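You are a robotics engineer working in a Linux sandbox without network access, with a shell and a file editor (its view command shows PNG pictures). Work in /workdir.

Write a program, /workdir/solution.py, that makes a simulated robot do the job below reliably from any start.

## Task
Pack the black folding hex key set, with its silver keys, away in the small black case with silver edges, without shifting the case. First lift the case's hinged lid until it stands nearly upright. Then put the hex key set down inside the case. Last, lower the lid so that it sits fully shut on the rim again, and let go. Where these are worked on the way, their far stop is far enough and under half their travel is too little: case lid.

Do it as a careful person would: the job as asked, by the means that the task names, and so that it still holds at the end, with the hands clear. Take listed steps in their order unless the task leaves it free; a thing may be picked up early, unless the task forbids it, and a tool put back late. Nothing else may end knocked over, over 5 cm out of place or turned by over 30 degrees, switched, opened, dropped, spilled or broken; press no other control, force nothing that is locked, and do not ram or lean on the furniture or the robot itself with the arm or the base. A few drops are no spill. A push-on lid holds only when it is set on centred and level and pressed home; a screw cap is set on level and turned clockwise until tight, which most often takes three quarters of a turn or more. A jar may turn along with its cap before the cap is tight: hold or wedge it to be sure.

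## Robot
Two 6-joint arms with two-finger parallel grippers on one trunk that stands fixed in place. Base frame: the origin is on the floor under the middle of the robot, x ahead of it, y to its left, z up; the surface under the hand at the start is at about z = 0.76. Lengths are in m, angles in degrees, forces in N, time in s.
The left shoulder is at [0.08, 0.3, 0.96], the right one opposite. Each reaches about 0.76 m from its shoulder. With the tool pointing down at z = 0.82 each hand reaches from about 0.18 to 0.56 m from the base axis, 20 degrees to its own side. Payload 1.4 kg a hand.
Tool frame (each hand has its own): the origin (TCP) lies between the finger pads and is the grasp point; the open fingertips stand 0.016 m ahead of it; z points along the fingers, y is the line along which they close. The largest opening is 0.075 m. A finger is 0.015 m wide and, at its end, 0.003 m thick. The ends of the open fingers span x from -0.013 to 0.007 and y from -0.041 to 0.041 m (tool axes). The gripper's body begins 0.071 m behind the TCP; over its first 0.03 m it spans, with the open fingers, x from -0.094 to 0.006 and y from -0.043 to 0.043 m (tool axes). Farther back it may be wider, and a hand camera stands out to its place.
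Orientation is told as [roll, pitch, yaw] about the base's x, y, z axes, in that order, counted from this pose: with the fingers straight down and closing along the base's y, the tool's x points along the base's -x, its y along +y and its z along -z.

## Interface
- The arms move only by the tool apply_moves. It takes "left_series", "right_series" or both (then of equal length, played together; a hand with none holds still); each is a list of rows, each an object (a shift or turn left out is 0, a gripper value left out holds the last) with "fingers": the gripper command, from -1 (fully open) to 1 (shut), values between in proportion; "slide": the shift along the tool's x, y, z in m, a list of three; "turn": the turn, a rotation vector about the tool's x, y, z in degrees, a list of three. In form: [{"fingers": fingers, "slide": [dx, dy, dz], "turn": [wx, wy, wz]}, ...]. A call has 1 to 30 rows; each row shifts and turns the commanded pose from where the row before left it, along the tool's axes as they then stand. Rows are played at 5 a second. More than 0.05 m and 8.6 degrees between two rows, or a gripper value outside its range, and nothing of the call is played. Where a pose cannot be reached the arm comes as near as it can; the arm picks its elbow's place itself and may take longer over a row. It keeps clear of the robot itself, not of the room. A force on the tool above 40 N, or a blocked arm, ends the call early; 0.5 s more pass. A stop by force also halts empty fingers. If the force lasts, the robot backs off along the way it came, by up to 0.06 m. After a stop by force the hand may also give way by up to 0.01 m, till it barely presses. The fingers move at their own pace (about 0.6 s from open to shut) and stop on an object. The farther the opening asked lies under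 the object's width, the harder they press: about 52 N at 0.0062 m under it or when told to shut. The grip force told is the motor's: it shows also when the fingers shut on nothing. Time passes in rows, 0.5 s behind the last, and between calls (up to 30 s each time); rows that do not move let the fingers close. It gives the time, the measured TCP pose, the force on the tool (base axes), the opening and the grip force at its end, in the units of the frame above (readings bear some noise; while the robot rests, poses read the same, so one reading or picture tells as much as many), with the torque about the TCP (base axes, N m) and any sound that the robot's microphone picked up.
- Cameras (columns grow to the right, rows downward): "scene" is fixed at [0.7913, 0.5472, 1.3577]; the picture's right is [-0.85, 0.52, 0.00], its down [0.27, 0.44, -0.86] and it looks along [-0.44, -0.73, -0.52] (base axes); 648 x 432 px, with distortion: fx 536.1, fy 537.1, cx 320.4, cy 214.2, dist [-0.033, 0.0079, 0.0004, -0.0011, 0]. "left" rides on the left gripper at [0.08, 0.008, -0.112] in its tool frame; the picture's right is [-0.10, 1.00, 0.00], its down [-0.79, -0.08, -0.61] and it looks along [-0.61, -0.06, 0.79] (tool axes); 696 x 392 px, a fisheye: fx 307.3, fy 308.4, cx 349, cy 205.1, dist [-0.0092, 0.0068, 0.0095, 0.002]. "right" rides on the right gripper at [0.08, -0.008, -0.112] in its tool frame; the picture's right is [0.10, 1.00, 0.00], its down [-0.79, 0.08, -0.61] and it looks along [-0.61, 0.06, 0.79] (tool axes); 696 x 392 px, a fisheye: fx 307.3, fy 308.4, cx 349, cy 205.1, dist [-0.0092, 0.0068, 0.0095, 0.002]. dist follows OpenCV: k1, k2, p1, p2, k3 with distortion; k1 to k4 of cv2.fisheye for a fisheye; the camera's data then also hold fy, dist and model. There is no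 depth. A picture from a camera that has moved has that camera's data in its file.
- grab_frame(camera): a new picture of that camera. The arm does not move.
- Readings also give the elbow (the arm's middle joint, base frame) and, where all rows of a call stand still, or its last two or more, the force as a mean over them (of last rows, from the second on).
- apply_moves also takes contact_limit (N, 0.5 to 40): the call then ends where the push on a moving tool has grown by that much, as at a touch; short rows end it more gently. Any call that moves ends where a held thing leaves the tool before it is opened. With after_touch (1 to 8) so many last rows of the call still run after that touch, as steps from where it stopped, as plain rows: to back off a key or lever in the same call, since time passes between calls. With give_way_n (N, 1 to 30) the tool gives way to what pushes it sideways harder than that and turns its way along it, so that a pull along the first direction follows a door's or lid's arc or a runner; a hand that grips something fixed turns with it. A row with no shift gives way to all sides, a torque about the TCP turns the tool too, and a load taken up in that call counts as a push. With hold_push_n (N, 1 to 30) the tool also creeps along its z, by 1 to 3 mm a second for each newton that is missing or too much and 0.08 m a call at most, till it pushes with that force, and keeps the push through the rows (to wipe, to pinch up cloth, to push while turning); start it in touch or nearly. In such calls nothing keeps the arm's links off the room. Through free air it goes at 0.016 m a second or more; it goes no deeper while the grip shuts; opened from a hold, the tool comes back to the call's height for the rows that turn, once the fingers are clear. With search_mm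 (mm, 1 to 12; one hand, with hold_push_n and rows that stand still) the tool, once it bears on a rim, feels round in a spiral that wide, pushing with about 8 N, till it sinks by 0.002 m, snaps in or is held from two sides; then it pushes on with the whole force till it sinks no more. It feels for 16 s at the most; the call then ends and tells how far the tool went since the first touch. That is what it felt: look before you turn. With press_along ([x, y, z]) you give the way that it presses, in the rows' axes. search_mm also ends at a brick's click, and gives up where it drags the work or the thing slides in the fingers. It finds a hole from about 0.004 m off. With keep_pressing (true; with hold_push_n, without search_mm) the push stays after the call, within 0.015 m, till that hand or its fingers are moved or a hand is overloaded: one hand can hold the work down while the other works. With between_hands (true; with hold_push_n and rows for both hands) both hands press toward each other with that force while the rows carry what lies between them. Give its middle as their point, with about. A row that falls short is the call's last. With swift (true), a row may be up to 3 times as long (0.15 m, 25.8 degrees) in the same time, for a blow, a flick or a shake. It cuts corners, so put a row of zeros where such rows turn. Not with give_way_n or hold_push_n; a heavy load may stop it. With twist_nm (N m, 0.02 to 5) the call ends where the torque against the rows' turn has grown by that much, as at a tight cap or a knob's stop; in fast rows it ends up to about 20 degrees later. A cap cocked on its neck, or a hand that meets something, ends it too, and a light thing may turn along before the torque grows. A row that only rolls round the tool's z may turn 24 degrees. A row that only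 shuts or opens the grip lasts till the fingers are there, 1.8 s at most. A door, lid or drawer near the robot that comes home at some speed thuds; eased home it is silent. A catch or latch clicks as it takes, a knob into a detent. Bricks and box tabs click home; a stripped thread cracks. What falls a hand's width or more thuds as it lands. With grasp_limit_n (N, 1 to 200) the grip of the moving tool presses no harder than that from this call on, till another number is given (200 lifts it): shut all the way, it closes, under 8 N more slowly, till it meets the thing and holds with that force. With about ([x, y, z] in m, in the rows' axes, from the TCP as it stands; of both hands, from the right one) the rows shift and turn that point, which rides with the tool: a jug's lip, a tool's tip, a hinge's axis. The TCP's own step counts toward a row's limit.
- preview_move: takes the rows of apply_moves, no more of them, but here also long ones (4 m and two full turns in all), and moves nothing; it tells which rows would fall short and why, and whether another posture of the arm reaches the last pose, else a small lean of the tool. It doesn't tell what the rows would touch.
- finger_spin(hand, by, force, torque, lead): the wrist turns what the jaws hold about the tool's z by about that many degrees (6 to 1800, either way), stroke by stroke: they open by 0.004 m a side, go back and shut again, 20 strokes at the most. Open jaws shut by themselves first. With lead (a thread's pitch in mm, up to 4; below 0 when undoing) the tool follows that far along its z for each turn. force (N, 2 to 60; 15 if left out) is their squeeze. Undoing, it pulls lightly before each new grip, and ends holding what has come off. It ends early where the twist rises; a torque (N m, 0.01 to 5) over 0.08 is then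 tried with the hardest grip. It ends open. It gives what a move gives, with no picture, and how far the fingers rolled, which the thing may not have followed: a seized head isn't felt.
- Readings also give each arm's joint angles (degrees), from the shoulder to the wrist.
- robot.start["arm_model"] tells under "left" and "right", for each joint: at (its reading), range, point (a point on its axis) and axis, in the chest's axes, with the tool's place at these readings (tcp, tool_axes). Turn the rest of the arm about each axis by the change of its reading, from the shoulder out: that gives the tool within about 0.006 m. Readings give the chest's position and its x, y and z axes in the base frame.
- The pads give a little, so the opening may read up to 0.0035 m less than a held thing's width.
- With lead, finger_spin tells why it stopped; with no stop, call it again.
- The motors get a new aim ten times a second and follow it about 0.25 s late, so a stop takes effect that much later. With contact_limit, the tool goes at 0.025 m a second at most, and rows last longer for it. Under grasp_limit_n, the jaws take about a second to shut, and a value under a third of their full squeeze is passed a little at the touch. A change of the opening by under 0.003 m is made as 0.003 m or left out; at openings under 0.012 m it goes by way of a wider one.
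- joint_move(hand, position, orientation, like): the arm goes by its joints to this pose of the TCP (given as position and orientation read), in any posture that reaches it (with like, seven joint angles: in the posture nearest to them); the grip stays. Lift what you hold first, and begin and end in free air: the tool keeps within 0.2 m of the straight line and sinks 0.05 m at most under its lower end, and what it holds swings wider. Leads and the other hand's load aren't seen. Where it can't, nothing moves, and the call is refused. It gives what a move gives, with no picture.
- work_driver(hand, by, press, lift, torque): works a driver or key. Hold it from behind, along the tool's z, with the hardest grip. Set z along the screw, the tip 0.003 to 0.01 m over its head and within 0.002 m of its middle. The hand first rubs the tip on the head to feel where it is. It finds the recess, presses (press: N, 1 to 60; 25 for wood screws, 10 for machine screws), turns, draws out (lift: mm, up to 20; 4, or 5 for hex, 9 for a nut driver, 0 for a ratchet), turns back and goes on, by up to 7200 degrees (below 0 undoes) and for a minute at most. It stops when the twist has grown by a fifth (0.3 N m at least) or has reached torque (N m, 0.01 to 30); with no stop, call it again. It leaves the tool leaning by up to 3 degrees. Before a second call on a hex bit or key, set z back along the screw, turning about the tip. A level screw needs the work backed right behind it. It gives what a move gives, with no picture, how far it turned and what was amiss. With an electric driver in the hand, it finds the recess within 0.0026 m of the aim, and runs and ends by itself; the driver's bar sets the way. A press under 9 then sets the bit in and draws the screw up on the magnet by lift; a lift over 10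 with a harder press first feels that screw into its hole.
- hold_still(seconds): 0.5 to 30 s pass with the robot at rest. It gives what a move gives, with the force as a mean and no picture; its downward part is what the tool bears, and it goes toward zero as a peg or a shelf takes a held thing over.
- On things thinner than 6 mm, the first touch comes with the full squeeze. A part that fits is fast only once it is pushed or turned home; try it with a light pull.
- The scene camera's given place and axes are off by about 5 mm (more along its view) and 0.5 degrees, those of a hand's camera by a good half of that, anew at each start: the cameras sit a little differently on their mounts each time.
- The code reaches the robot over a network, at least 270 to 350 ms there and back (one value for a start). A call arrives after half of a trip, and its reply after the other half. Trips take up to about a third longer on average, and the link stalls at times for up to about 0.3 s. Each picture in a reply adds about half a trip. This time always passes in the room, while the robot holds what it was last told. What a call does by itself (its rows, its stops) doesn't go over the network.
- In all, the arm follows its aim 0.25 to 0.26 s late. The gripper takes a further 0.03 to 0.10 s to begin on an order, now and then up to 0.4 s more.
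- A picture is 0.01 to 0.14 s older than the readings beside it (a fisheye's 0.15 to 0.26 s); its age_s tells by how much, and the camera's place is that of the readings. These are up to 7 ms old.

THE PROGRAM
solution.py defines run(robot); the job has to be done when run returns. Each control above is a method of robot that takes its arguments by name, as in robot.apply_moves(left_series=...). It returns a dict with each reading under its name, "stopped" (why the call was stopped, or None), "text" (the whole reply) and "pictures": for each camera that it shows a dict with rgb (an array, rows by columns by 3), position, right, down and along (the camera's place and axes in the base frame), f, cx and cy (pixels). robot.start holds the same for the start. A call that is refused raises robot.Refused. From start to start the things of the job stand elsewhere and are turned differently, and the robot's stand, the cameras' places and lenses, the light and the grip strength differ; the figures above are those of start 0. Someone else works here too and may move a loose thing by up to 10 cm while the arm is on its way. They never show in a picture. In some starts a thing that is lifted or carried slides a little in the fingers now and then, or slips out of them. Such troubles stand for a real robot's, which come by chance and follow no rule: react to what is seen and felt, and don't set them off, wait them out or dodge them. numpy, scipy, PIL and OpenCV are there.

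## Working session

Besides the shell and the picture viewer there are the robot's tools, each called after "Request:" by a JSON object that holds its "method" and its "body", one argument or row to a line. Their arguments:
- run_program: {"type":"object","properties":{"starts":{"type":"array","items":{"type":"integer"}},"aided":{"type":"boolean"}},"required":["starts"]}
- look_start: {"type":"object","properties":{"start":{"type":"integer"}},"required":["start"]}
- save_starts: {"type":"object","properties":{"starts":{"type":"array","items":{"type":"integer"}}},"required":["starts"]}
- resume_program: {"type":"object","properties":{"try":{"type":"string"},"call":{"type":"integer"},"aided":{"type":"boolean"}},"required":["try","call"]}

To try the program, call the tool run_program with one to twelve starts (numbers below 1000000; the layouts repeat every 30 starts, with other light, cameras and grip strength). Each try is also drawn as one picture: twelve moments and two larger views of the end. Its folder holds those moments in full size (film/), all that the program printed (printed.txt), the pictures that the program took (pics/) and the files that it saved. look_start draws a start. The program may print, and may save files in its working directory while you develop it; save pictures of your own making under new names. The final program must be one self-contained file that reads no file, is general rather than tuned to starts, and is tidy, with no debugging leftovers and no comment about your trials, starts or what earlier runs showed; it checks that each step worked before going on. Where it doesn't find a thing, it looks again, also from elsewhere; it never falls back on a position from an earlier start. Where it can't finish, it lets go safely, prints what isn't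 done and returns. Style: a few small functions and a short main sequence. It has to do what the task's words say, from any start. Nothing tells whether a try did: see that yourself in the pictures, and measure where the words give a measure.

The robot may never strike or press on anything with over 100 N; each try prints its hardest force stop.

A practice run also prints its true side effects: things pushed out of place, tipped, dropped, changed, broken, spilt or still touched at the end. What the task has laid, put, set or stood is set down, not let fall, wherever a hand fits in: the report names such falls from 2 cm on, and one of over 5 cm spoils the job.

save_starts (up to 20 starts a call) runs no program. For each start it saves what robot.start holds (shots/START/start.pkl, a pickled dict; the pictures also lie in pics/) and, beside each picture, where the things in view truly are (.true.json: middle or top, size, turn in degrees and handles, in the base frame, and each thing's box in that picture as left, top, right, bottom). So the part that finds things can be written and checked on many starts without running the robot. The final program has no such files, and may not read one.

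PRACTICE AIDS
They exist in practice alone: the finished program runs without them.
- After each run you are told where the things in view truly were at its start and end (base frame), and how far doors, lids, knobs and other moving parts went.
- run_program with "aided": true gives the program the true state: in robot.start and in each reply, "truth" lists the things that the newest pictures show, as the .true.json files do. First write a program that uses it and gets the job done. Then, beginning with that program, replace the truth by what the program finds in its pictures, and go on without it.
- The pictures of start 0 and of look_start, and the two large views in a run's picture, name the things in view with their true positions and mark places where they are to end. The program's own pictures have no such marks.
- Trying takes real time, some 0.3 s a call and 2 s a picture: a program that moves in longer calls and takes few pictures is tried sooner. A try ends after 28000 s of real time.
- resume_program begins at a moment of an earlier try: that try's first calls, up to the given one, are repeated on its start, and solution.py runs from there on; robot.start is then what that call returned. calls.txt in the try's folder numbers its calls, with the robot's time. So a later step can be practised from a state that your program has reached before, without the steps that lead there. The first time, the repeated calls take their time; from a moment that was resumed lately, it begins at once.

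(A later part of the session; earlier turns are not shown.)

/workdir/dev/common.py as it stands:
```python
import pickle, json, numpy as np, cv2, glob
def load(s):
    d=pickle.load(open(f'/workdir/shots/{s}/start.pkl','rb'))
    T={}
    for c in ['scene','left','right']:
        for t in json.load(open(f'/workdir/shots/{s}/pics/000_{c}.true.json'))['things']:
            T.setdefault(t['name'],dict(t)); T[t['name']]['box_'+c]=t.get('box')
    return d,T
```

View /workdir/viz/scene0.png

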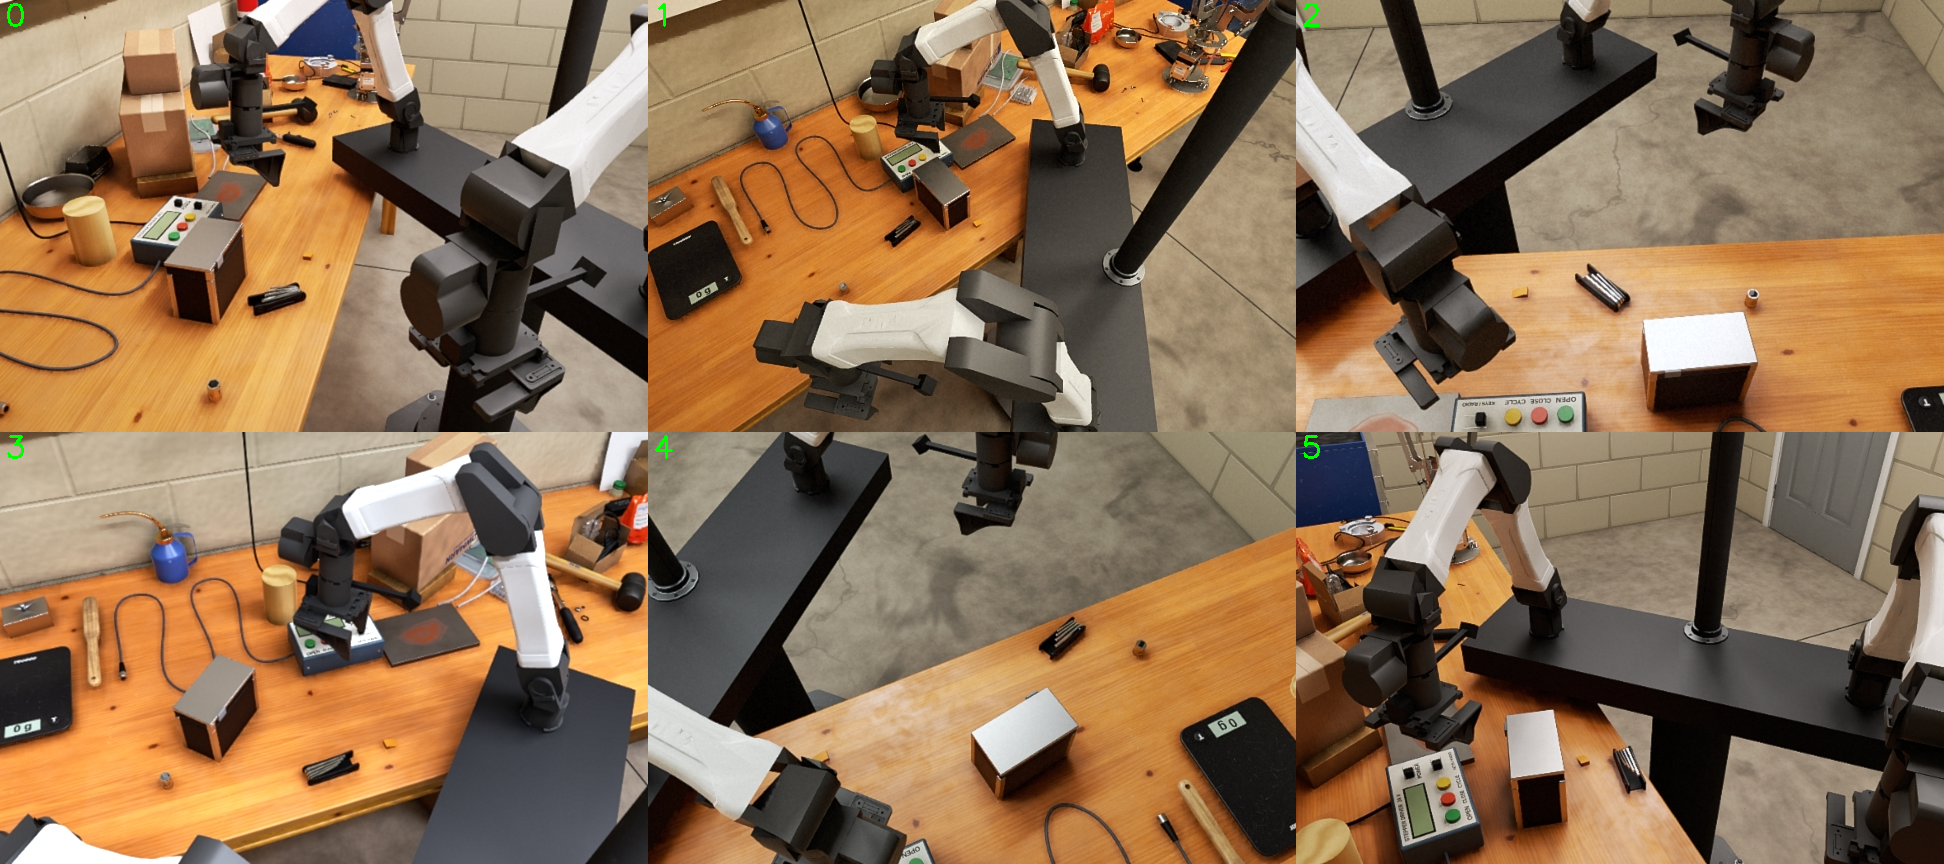

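View /workdir/viz/scene1.png

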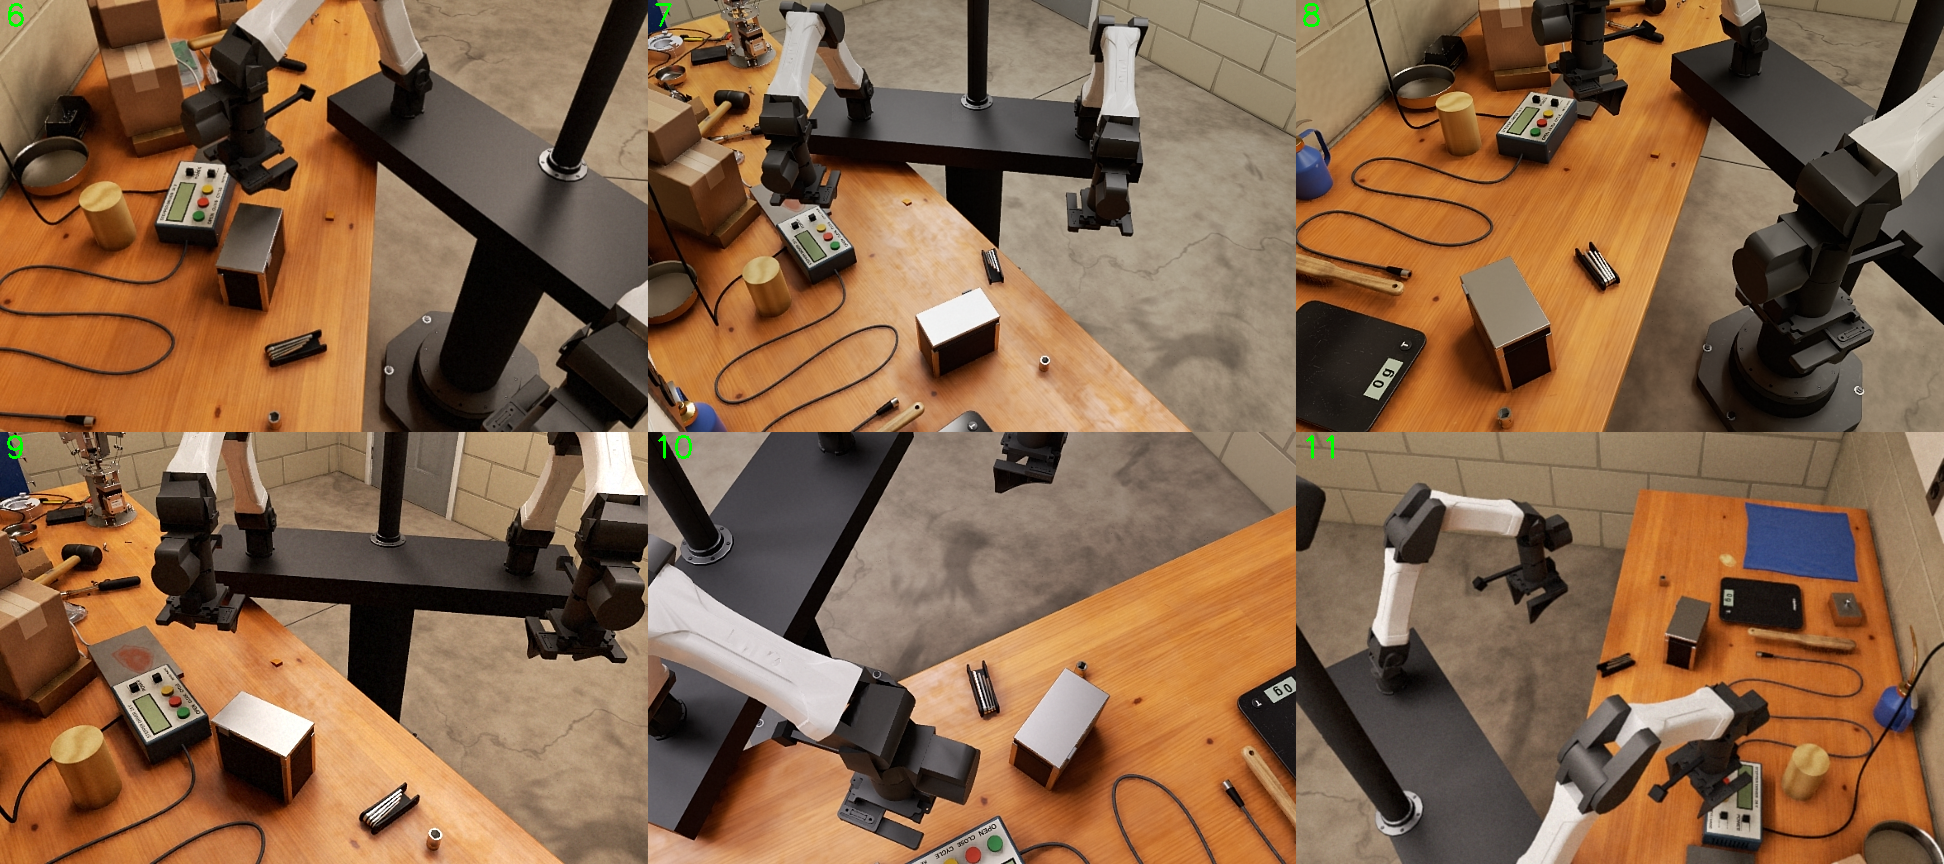

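```bash
cd /workdir; python3 - <<'E'
import sys; sys.path.insert(0,'dev')
from common import *
for k in range(2):
    ims=[]
    for s in range(k*15,k*15+15):
        d,T=load(s)
        im=d['pictures']['scene']['rgb'][:,:,::-1].copy()
        b=T['instrument case']['box_scene']; l=T['case lid']['box_scene']
        x0=min(b[0],l[0]);x1=max(b[2],l[2]);y0=min(b[1],l[1]);y1=max(b[3],l[3])
        c=((x0+x1)/2,(y0+y1)/2); r=max(x1-x0,y1-y0)*0.55
        M=np.array([[190/r,0,190-c[0]*190/r],[0,190/r,190-c[1]*190/r]])
        o=cv2.warpAffine(im,M,(380,380),flags=cv2.INTER_CUBIC)
        cv2.putText(o,str(s),(5,25),0,1,(0,255,0),2)
        ims.append(o)
    cv2.imwrite(f'viz/case{k}.png',np.vstack([np.hstack(ims[i*5:i*5+5]) for i in range(3)]))
E
```

```text
(no output)
```

View /workdir/viz/case0.png

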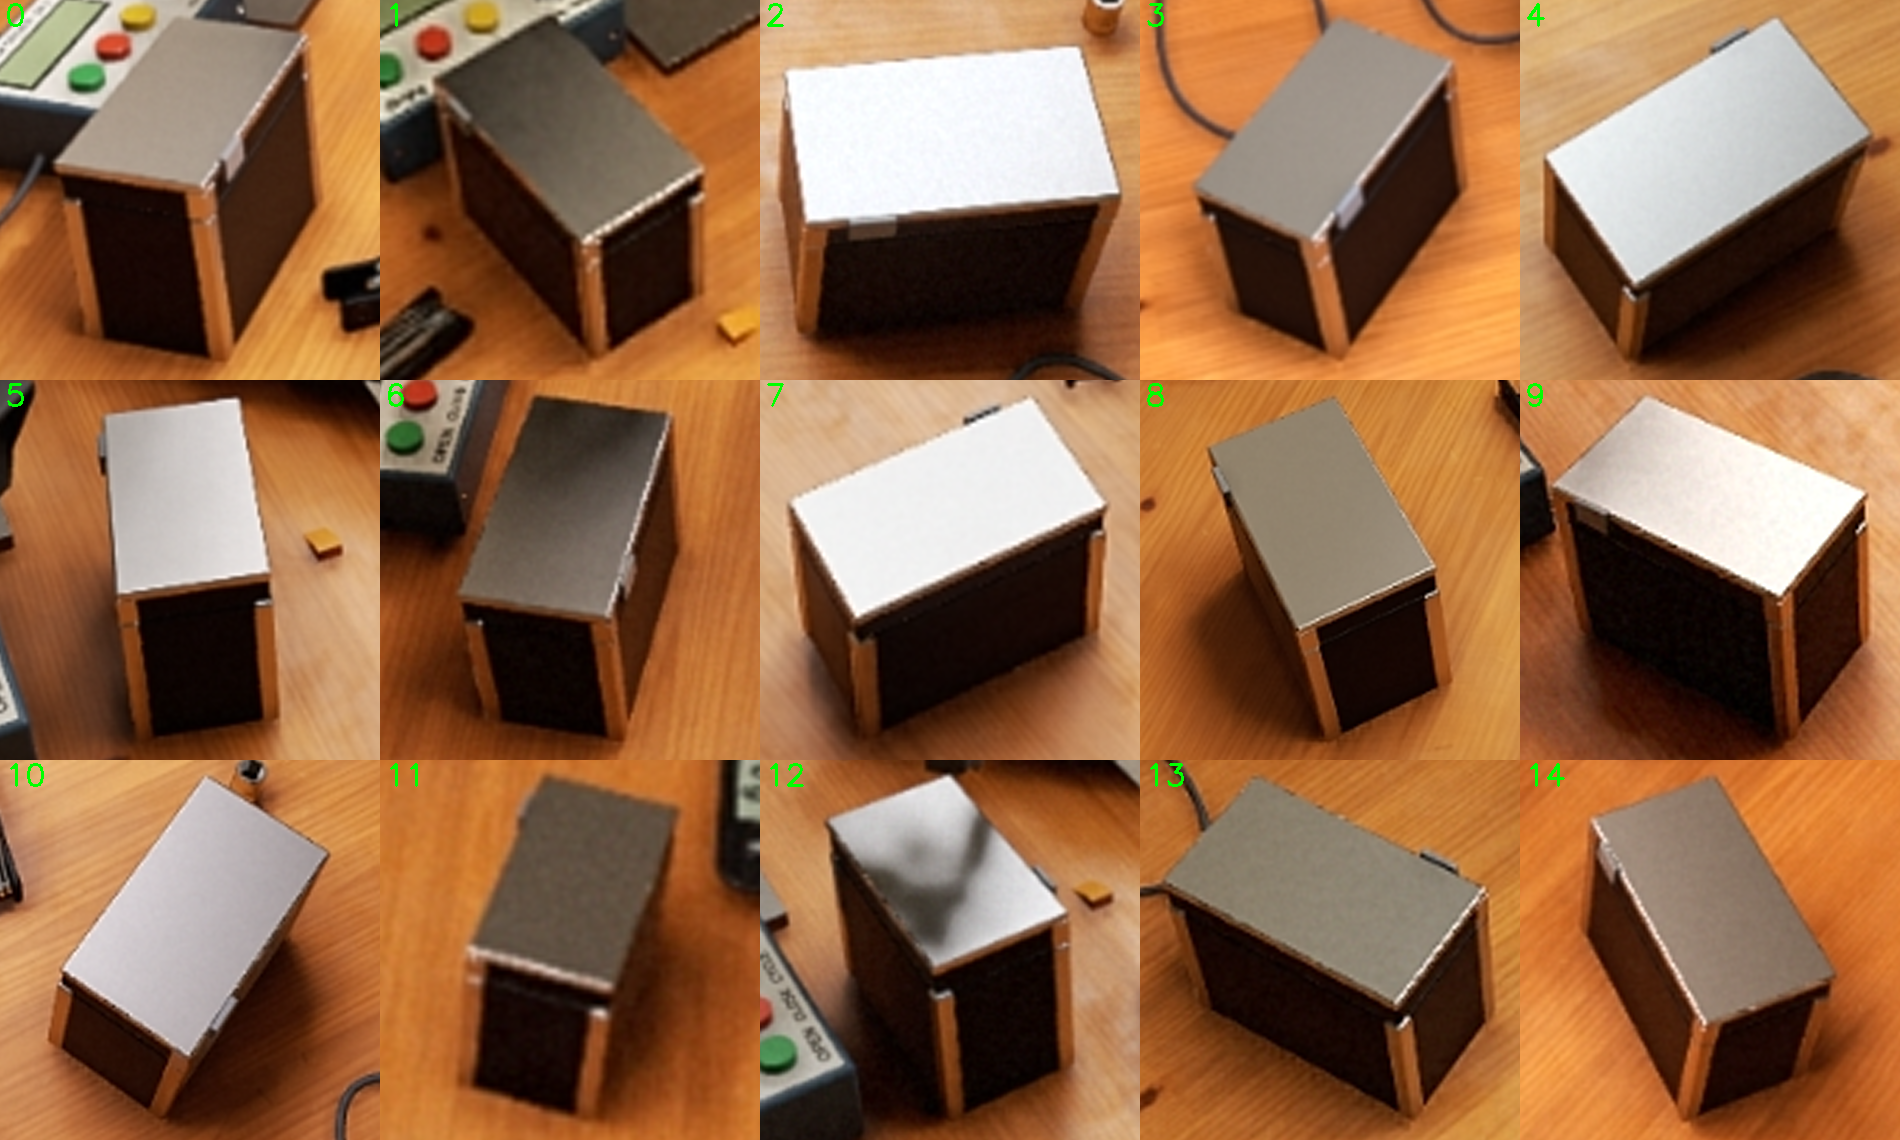

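View /workdir/viz/case1.png

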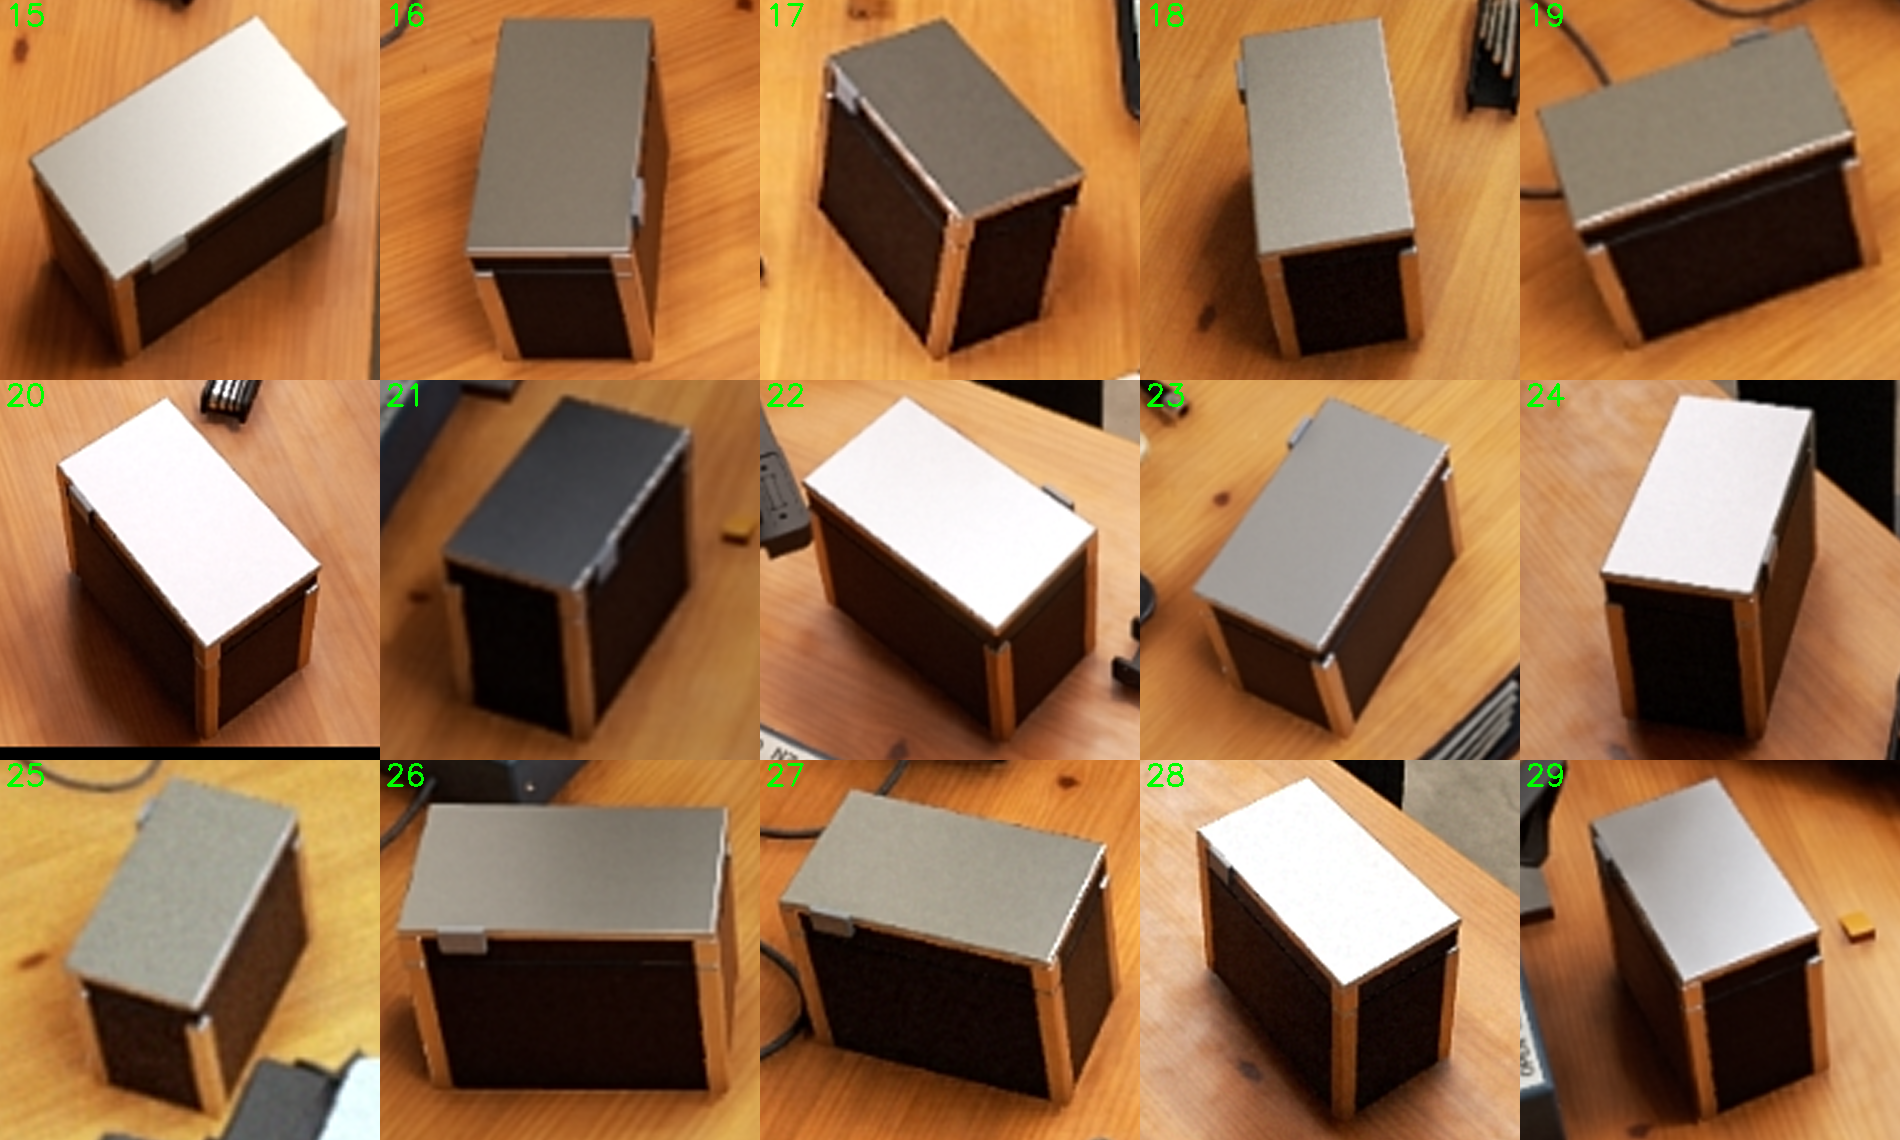

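```bash
cd /workdir; python3 - <<'E'
import sys; sys.path.insert(0,'dev')
from common import *
ims=[]
for s in range(30):
    d,T=load(s)
    im=d['pictures']['scene']['rgb'][:,:,::-1].copy()
    x0,y0,x1,y1=T['folding hex key set']['box_scene']
    c=((x0+x1)/2,(y0+y1)/2); r=max(x1-x0,y1-y0)*0.6
    M=np.array([[110/r,0,110-c[0]*110/r],[0,110/r,110-c[1]*110/r]])
    o=cv2.warpAffine(im,M,(220,220),flags=cv2.INTER_CUBIC)
    cv2.putText(o,str(s),(5,25),0,0.7,(0,255,0),2)
    ims.append(o)
cv2.imwrite(f'viz/hex.png',np.vstack([np.hstack(ims[i*6:i*6+6]) for i in range(5)]))
ims=[]
for s in [1,12,16,22]:
    d,T=load(s)
    ims.append(d['pictures']['right']['rgb'][:,:,::-1].copy())
cv2.imwrite(f'viz/hand.png',np.vstack([np.hstack(ims[i*2:i*2+2]) for i in range(2)]))
E
```

```text
(no output)
```

View /workdir/viz/hex.png

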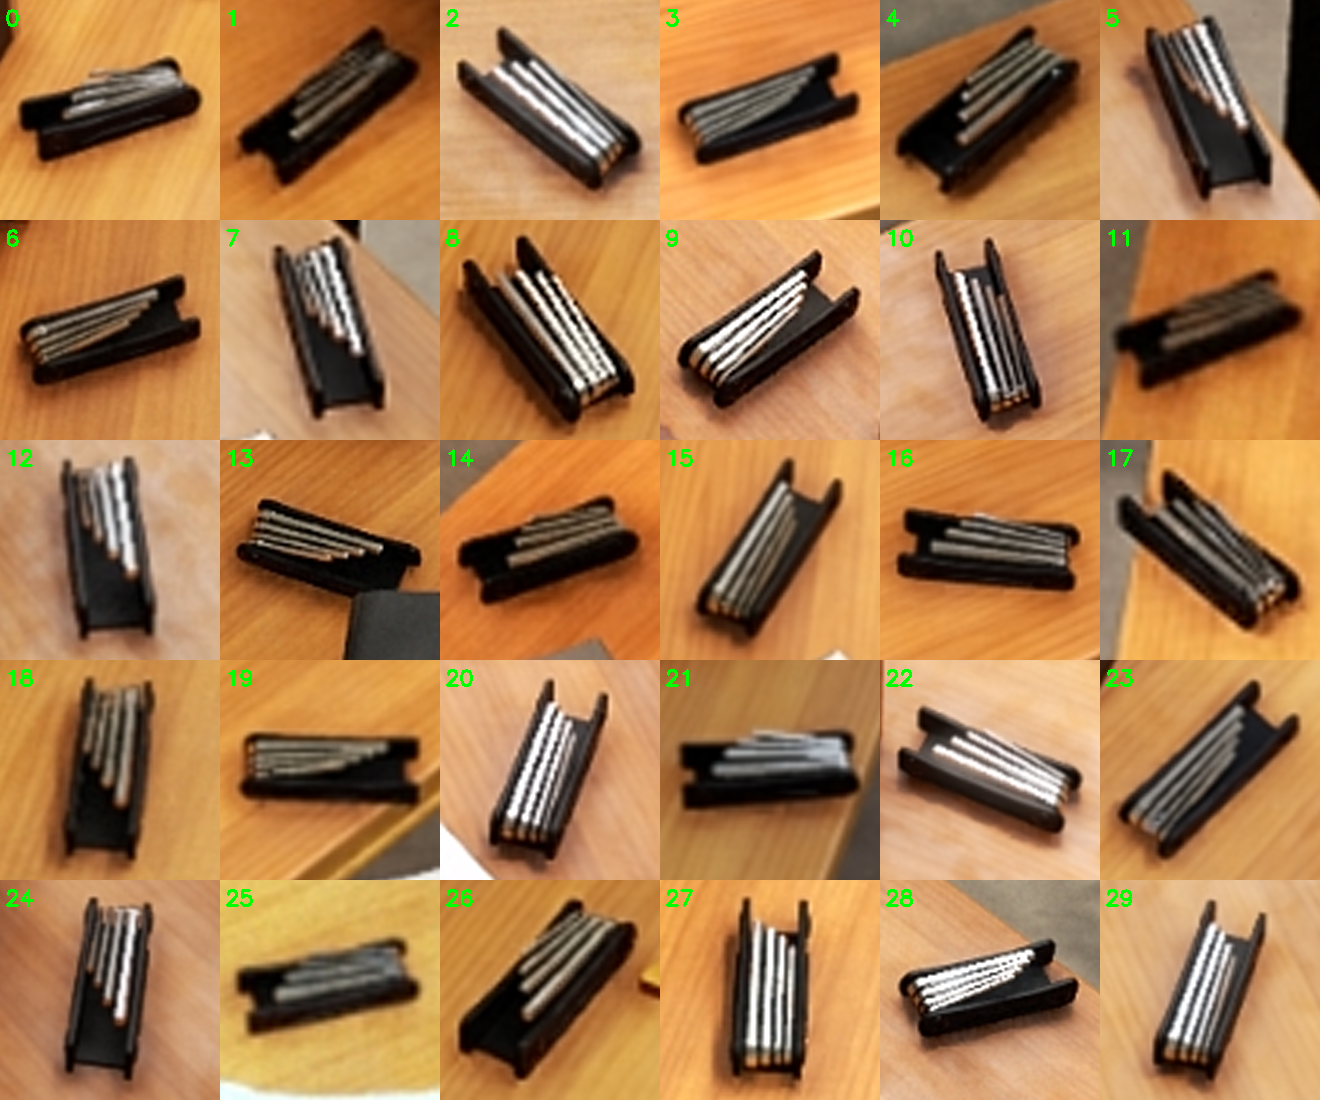

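View /workdir/viz/hand.png

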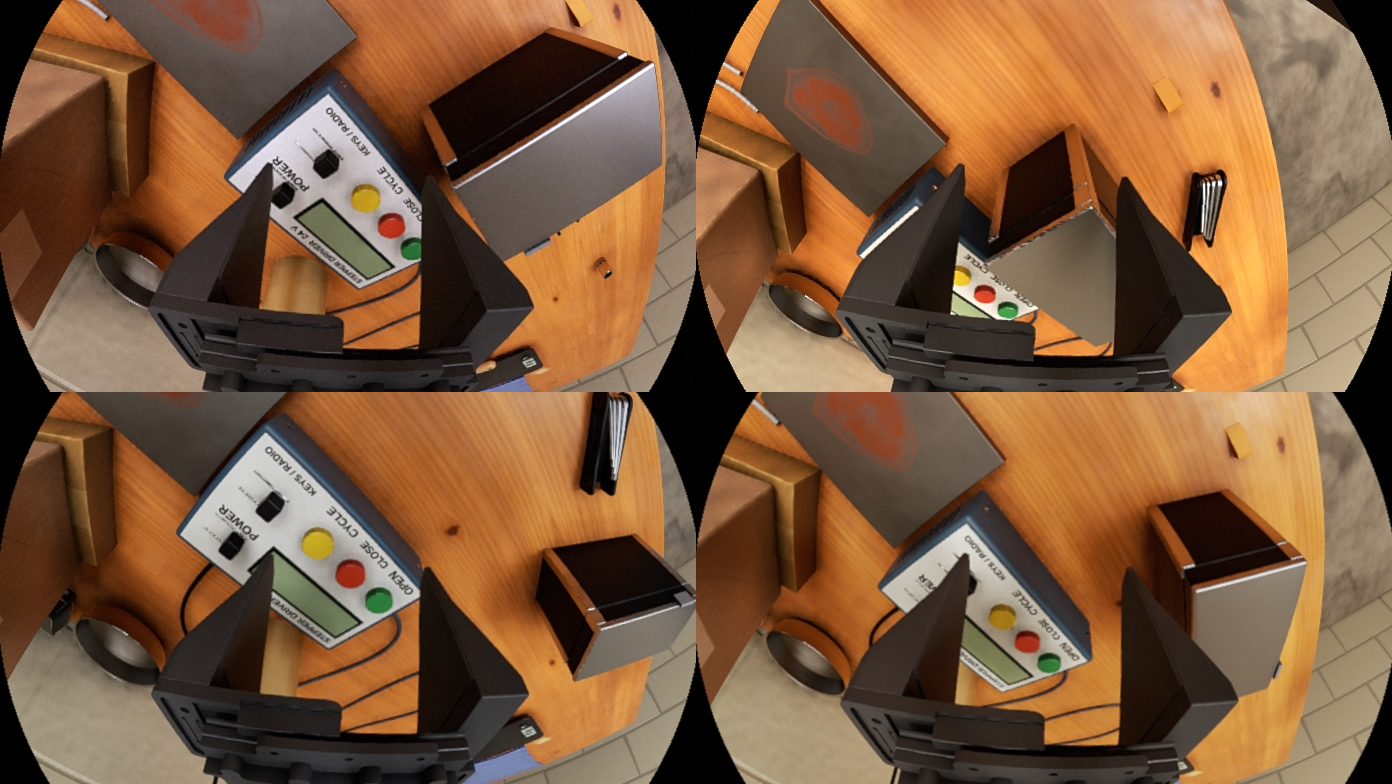

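```bash
cd /workdir; cat > dev/kin.py <<'E'
import numpy as np
from scipy.spatial.transform import Rotation as Rot
def rot(axis,deg):
    return Rot.from_rotvec(np.asarray(axis,float)/np.linalg.norm(axis)*np.radians(deg)).as_matrix()
R0=np.diag([-1.,1,-1])
def from_rpy(o): return Rot.from_euler('xyz',o,degrees=True).as_matrix()@R0
def to_rpy(R): return Rot.from_matrix(R@R0.T).as_euler('xyz',degrees=True)
def fk(m,q,chest=np.array([0,0,0.96])):
    R=np.eye(3);t=np.zeros(3);pts=[];axs=[]
    for i in range(7):
        a=np.array(m['axis'][i]);p=np.array(m['point'][i])
        pts.append(R@p+t+chest);axs.append(R@a)
        if not a.any(): continue
        Q=rot(a,q[i]-m['at'][i])
        t=t+R@(p-Q@p);R=R@Q
    return R@np.array(m['tcp'])+t+chest,R@np.array(m['tool_axes']).T,np.array(pts),np.array(axs)
E
python3 - <<'E'
import sys; sys.path.insert(0,'dev')
from common import *
from kin import *
np.set_printoptions(precision=4,suppress=True)
for s in [0,1,12]:
  d,T=load(s)
  for h in ['left','right']:
    m=d['arm_model'][h]
    p,R,pts,axs=fk(m,m['at'])
    print(s,h,p,d[h+'_position'],to_rpy(R),d[h+'_orientation'])
    p,R,pts,axs=fk(m,[0,0,0,90,0,90,0])
    print(p,to_rpy(R));print(pts.T);print(axs.T)
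    c=d['pictures'][h];Rt=from_rpy(d[h+'_orientation'])
    print('cam',Rt.T@(c['position']-d[h+'_position']),Rt.T@c['right'],Rt.T@c['down'],Rt.T@c['along'],c['f'],c['cx'],c['cy'],c['dist'])
E
```

```text
0 left [0.3981 0.2976 0.8867] [0.3979, 0.2976, 0.8867] [-0.3081 -0.2936 -0.5235] [-0.3, -0.3, -0.5]
[0.5653 0.3    1.2401] [ 130.2011  -89.9964 -130.2012]
[[0.06   0.08   0.08   0.08   0.3249 0.3989 0.4342]
 [0.3    0.3    0.3    0.3    0.3    0.3    0.3   ]
 [0.9191 0.96   0.96   1.224  1.284  1.3236 1.2841]]
[[ 0.      0.      0.      0.      0.     -0.     -1.    ]
 [ 0.      1.      0.      1.      1.      0.     -0.    ]
 [-1.      0.      0.     -0.     -0.      1.     -0.0001]]
cam [ 0.0801  0.0076 -0.1125] [-0.0974  0.9953  0.0008] [-0.7867 -0.0765 -0.6126] [-0.6097 -0.0602  0.7903] 307.3 349.0 205.1 [-0.0092  0.0068  0.0095  0.002 ]
0 right [ 0.3944 -0.3027  0.8851] [0.3943, -0.3028, 0.8851] [-0.2583  0.6187 -0.0787] [-0.3, 0.6, -0.1]
[ 0.5653 -0.3     1.24  ] [ 160.5454  -89.9975 -160.544 ]
[[ 0.06    0.08    0.08    0.08    0.325   0.399   0.4343]
 [-0.3    -0.3    -0.3    -0.3    -0.2999 -0.3    -0.3   ]
 [ 0.9191  0.96    0.96    1.224   1.284   1.3235  1.284 ]]
[[ 0. -0.  0. -0. -0.  0.  1.]
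 [ 0.  1.  0.  1.  1.  0.  0.]
 [ 1.  0.  0. -0. -0. -1.  0.]]
cam [ 0.0795 -0.0076 -0.1114] [0.0983 0.9952 0.0004] [-0.7867  0.078  -0.6125] [-0.6095  0.06    0.7906] 307.3 349.0 205.1 [-0.0092  0.0068  0.0095  0.002 ]
1 left [0.3935 0.2996 0.8917] [0.3935, 0.2996, 0.8917] [ 0.3891  0.7238 -0.539 ] [0.4, 0.7, -0.5]
[0.5653 0.3    1.2399] [-56.6298 -89.9962  56.6299]
[[0.06   0.08   0.08   0.08   0.325  0.399  0.4343]
 [0.3    0.3    0.3    0.3    0.2999 0.3    0.3   ]
 [0.9191 0.96   0.96   1.224  1.284  1.3234 1.284 ]]
[[ 0.      0.      0.      0.      0.      0.     -1.    ]
 [ 0.      1.      0.      1.      1.     -0.      0.    ]
 [-1.      0.      0.     -0.     -0.      1.      0.0001]]
cam [ 0.0805  0.0083 -0.1129] [-0.0988  0.9951 -0.0004] [-0.788  -0.0785 -0.6108] [-0.6078 -0.06    0.7918] 307.3 349.0 205.1 [-0.0092  0.0068  0.0095  0.002 ]
1 right [ 0.398  -0.2996  0.8858] [0.3982, -0.2996, 0.8858] [ 0.5208 -0.3961  0.1644] [0.5, -0.4, 0.2]
[ 0.5652 -0.3001  1.24  ] [ 143.6687  -89.9959 -143.669 ]
[[ 0.06    0.08    0.08    0.08    0.325   0.399   0.4342]
 [-0.3    -0.3    -0.3    -0.3    -0.3    -0.3    -0.3   ]
 [ 0.9191  0.96    0.96    1.224   1.284   1.3235  1.284 ]]
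[[ 0.      0.0001  0.      0.0001  0.0001  0.0001  1.    ]
 [ 0.      1.      0.      1.      1.     -0.     -0.    ]
 [ 1.      0.      0.     -0.     -0.     -1.      0.0001]]
cam [ 0.0801 -0.0082 -0.1112] [ 0.0963  0.9954 -0.0013] [-0.7878  0.0754 -0.6112] [-0.6083  0.0599  0.7915] 307.3 349.0 205.1 [-0.0092  0.0068  0.0095  0.002 ]
12 left [0.3976 0.2989 0.8855] [0.3975, 0.2989, 0.8854] [-0.1021 -0.2754 -0.4237] [-0.1, -0.3, -0.4]
[0.5653 0.3    1.2401] [-153.809   -89.9945  153.8095]
[[0.06   0.08   0.08   0.08   0.325  0.399  0.4343]
 [0.3    0.3    0.3    0.3    0.3    0.3    0.3   ]
 [0.9191 0.96   0.96   1.224  1.284  1.3236 1.2841]]
[[ 0.     -0.0001  0.     -0.0001 -0.0001 -0.0001 -1.    ]
 [ 0.      1.      0.      1.      1.     -0.     -0.    ]
 [-1.      0.      0.     -0.     -0.      1.     -0.0001]]
cam [ 0.0797  0.0084 -0.1129] [-0.0985  0.9951 -0.0003] [-0.787  -0.0782 -0.6121] [-0.6091 -0.06    0.7908] 307.3 349.0 205.1 [-0.0092  0.0068  0.0095  0.002 ]
12 right [ 0.3066 -0.3016  0.8844] [0.3066, -0.3016, 0.8844] [-0.5794 -0.2591  0.3107] [-0.6, -0.3, 0.3]
[ 0.5653 -0.3     1.2401] [ 168.9563  -89.9881 -168.9516]
[[ 0.06    0.08    0.08    0.08    0.325   0.3991  0.4343]
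 [-0.3    -0.3    -0.3    -0.3    -0.3    -0.2999 -0.2999]
 [ 0.9191  0.96    0.96    1.224   1.2841  1.3236  1.2841]]
[[ 0.     -0.0001  0.     -0.0001 -0.0001  0.0002  1.    ]
 [ 0.      1.      0.      1.      1.      0.      0.0001]
 [ 1.      0.      0.     -0.      0.     -1.      0.0002]]
cam [ 0.0805 -0.0082 -0.1116] [ 0.0971  0.9953 -0.0007] [-0.7873  0.0764 -0.6118] [-0.6089  0.06    0.7909] 307.3 349.0 205.1 [-0.0092  0.0068  0.0095  0.002 ]
```

```bash
cd /workdir; python3 - <<'E'
import sys; sys.path.insert(0,'dev')
from common import *
from kin import *
wrap=lambda a:(a+180)%360-180
for s in range(30):
    d,T=load(s)
    c=T['instrument case'];h=T['folding hex key set']
    o=f"{s:2d} "
    for nm,b in [('L',(0.06,0.3)),('R',(0.06,-0.3))]:
        v=np.array(c['centre'][:2])-b; a=np.degrees(np.arctan2(v[1],v[0]))
        w=np.array(h['centre'][:2])-b; ah=np.degrees(np.arctan2(w[1],w[0]))
        o+=f"| {nm} case r={np.linalg.norm(v):.2f} hingedir={wrap(c['yaw']+90-a):5.0f}  hex r={np.linalg.norm(w):.2f} rel={(h['yaw']-ah+90)%180-90:4.0f} "
    dr=T['claw driver']
    print(o, ' hex-case %.2f'%np.linalg.norm(np.array(c['centre'][:2])-h['centre'][:2]), 'driver %.2f'%np.linalg.norm(np.array(c['centre'][:2])-dr['centre'][:2]),dr['yaw'])
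E
```

```text
 0 | L case r=0.69 hingedir=   -4  hex r=0.58 rel=  36 | R case r=0.54 hingedir=  -61  hex r=0.49 rel= -32   hex-case 0.11 driver 0.18 -135.0
 1 | L case r=0.57 hingedir=  -79  hex r=0.55 rel= -81 | R case r=0.34 hingedir= -157  hex r=0.46 rel=  26   hex-case 0.13 driver 0.15 -135.0
 2 | L case r=0.69 hingedir=  169  hex r=0.51 rel=  41 | R case r=0.63 hingedir=  115  hex r=0.46 rel= -35   hex-case 0.20 driver 0.25 -135.0
 3 | L case r=0.64 hingedir=   38  hex r=0.50 rel= -77 | R case r=0.54 hingedir=  -22  hex r=0.35 rel=  14   hex-case 0.22 driver 0.28 -135.0
 4 | L case r=0.65 hingedir=   -4  hex r=0.56 rel=  76 | R case r=0.60 hingedir=  -61  hex r=0.73 rel=  23   hex-case 0.24 driver 0.30 -135.0
 5 | L case r=0.56 hingedir=  179  hex r=0.41 rel= -86 | R case r=0.33 hingedir=   99  hex r=0.33 rel= -14   hex-case 0.15 driver 0.16 -135.0
 6 | L case r=0.68 hingedir=    0  hex r=0.59 rel=  15 | R case r=0.45 hingedir=  -60  hex r=0.54 rel= -48   hex-case 0.16 driver 0.19 -135.0
 7 | L case r=0.66 hingedir=   58  hex r=0.45 rel=  45 | R case r=0.71 hingedir=    6  hex r=0.57 rel= -27   hex-case 0.22 driver 0.41 -135.0
 8 | L case r=0.71 hingedir= -157  hex r=0.59 rel= -52 | R case r=0.76 hingedir=  155  hex r=0.57 rel=  65   hex-case 0.19 driver 0.51 -135.0
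 9 | L case r=0.72 hingedir= -163  hex r=0.66 rel= -21 | R case r=0.57 hingedir=  143  hex r=0.69 rel= -74   hex-case 0.20 driver 0.22 -135.0
10 | L case r=0.69 hingedir= -161  hex r=0.56 rel= -15 | R case r=0.57 hingedir=  143  hex r=0.47 rel= -86   hex-case 0.14 driver 0.25 -135.0
11 | L case r=0.69 hingedir=  -35  hex r=0.51 rel=  13 | R case r=0.74 hingedir=  -85  hex r=0.62 rel= -50   hex-case 0.19 driver 0.44 -135.0
12 | L case r=0.65 hingedir=   14  hex r=0.53 rel=  70 | R case r=0.34 hingedir=  -53  hex r=0.37 rel= -12   hex-case 0.13 driver 0.14 -135.0
13 | L case r=0.62 hingedir=   92  hex r=0.58 rel=  -0 | R case r=0.59 hingedir=   33  hex r=0.69 rel= -55   hex-case 0.15 driver 0.31 -135.0
14 | L case r=0.63 hingedir=   40  hex r=0.61 rel=  21 | R case r=0.70 hingedir=  -13  hex r=0.84 rel= -24   hex-case 0.21 driver 0.41 -135.0
15 | L case r=0.63 hingedir=  -82  hex r=0.57 rel=  51 | R case r=0.78 hingedir= -131  hex r=0.60 rel= -11   hex-case 0.19 driver 0.54 -135.0
16 | L case r=0.50 hingedir=   60  hex r=0.46 rel=  70 | R case r=0.47 hingedir=  -16  hex r=0.33 rel= -28   hex-case 0.15 driver 0.30 -135.0
17 | L case r=0.70 hingedir=   10  hex r=0.57 rel= -69 | R case r=0.73 hingedir=  -39  hex r=0.69 rel=  55   hex-case 0.14 driver 0.44 -135.0
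18 | L case r=0.55 hingedir= -167  hex r=0.49 rel= -76 | R case r=0.57 hingedir=  128  hex r=0.41 rel=  21   hex-case 0.16 driver 0.36 -135.0
19 | L case r=0.66 hingedir=  153  hex r=0.46 rel=  43 | R case r=0.59 hingedir=   95  hex r=0.45 rel= -40   hex-case 0.21 driver 0.28 -135.0
20 | L case r=0.65 hingedir=  168  hex r=0.49 rel=  33 | R case r=0.75 hingedir=  118  hex r=0.58 rel= -34   hex-case 0.19 driver 0.47 -135.0
21 | L case r=0.62 hingedir=   -3  hex r=0.53 rel=   9 | R case r=0.43 hingedir=  -70  hex r=0.55 rel= -58   hex-case 0.19 driver 0.21 -135.0
22 | L case r=0.59 hingedir=   -8  hex r=0.57 rel=  83 | R case r=0.40 hingedir=  -80  hex r=0.52 rel=  17   hex-case 0.14 driver 0.19 -135.0
23 | L case r=0.71 hingedir=  168  hex r=0.61 rel=  55 | R case r=0.77 hingedir=  121  hex r=0.75 rel=   4   hex-case 0.12 driver 0.47 -135.0
24 | L case r=0.64 hingedir=  -70  hex r=0.67 rel=  10 | R case r=0.66 hingedir= -125  hex r=0.79 rel= -37   hex-case 0.14 driver 0.41 -135.0
25 | L case r=0.65 hingedir= -156  hex r=0.56 rel=  71 | R case r=0.67 hingedir=  150  hex r=0.51 rel=   3   hex-case 0.16 driver 0.37 -135.0
26 | L case r=0.60 hingedir=  -66  hex r=0.56 rel= -81 | R case r=0.49 hingedir= -132  hex r=0.33 rel=  19   hex-case 0.16 driver 0.23 -135.0
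27 | L case r=0.66 hingedir=  -99  hex r=0.49 rel= -82 | R case r=0.59 hingedir= -156  hex r=0.48 rel=  22   hex-case 0.17 driver 0.28 -135.0
28 | L case r=0.67 hingedir=  153  hex r=0.66 rel= -65 | R case r=0.70 hingedir=  101  hex r=0.83 rel=  69   hex-case 0.19 driver 0.42 -135.0
29 | L case r=0.57 hingedir= -160  hex r=0.47 rel=  43 | R case r=0.33 hingedir=  121  hex r=0.49 rel= -34   hex-case 0.20 driver 0.16 -135.0
```

```bash
cd /workdir; cat > dev/lib0.py <<'E'
import numpy as np, cv2, time, pickle
from scipy.spatial.transform import Rotation as Rot
np.set_printoptions(precision=4,suppress=True,linewidth=200)
DOWN=np.diag([-1.,1,-1])
def from_rpy(o): return Rot.from_euler('xyz',o,degrees=True).as_matrix()@DOWN
def to_rpy(R): return Rot.from_matrix(R@DOWN.T).as_euler('xyz',degrees=True)
def turn(axis,deg): return Rot.from_rotvec(np.asarray(axis,float)/np.linalg.norm(axis)*np.radians(deg)).as_matrix()
def pose(r,h): return np.array(r[h+'_position']),from_rpy(r[h+'_orientation'])
def rows_between(p0,R0,p1,R1,step=0.03,deg=7):
    w=Rot.from_matrix(R0.T@R1).as_rotvec()
    n=int(max(1,np.ceil(np.linalg.norm(p1-p0)/step),np.ceil(np.degrees(np.linalg.norm(w))/deg)))
    rows=[];R=R0
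    for i in range(n):
        rows.append({'slide':list(map(float,R.T@(p1-p0)/n)),'turn':list(map(float,np.degrees(w)/n))})
        R=R@Rot.from_rotvec(w/n).as_matrix()
    return rows
def show(tag,r,h):
    print(tag,'t',r['time'],r[h+'_position'],r[h+'_orientation'],'F',r[h+'_force'],'gap',r[h+'_finger_gap'],r[h+'_finger_force'],'q',r[h+'_joint angles'],'stop',r['stopped'],list(r.get('pictures',{})))
E
cat > dev/e1.py <<'E'
def run(robot):
    r=robot.start
    print(r.keys()); print(r['truth'][:2] if isinstance(r['truth'],list) else r['truth'])
    h='right'
    p,R=pose(r,h)
    t=time.time()
    r=robot.apply_moves(right_series=[{'slide':[0,0,-0.03]}]*4); show('up',r,h); print(r['text'],time.time()-t)
    r=robot.apply_moves(right_series=[{'slide':[0,0,0]}]*2); show('still',r,h)
    r=robot.apply_moves(right_series=[{'slide':[0,0,0]}]*2); show('still',r,h)
    r=robot.apply_moves(right_series=[{'slide':[0.002,0,0]}]*1); show('2mm',r,h)
    r=robot.apply_moves(right_series=[{'slide':[0.002,0,0]}]*1); show('2mm',r,h)
    r=robot.apply_moves(right_series=[{'slide':[0.002,0,0]}]*1); show('2mm',r,h)
    print(robot.preview_move(right_series=[{'slide':[-0.4,0,0]}]))
    t=time.time()
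    r=robot.joint_move(hand=h,position=[0.40,-0.05,0.97],orientation=[0,0,20]); show('jm',r,h); print(r['text'],time.time()-t)
    r=robot.grab_frame(camera='right'); print(r['text'],r.keys(),time.time()-t)
    r=robot.joint_move(hand=h,position=[0.37,-0.03,0.92],orientation=[0,-15,20]); show('jm',r,h)
    r=robot.grab_frame(camera='right')
    r=robot.joint_move(hand=h,position=[0.36,-0.02,0.89],orientation=[0,-25,20]); show('jm',r,h)
    r=robot.grab_frame(camera='right')
    r=robot.joint_move(hand=h,position=[0.40,-0.05,1.0],orientation=[0,0,20]); show('jm',r,h)
    # left camera looks at the right gripper
    r=robot.joint_move(hand='left',position=[0.40,0.3,1.05],orientation=[0,0,0]); show('jm',r,'left')
    r=robot.joint_move(hand='left',position=[0.40,0.1,1.0],orientation=[0,-45,-90]); show('jm',r,'left')
    for yaw in [0,45,90,-45,-80]:
        r=robot.joint_move(hand=h,position=[0.40,-0.05,1.0],orientation=[0,0,yaw]); show('jm',r,h)
        r=robot.grab_frame(camera='left')
    r=robot.apply_moves(right_series=[{'fingers':0.17}]*3); show('f',r,h)
    r=robot.apply_moves(right_series=[{'fingers':1}]*3); show('f',r,h)
E
cat dev/lib0.py dev/e1.py > solution.py
```

```text
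(no output)
```

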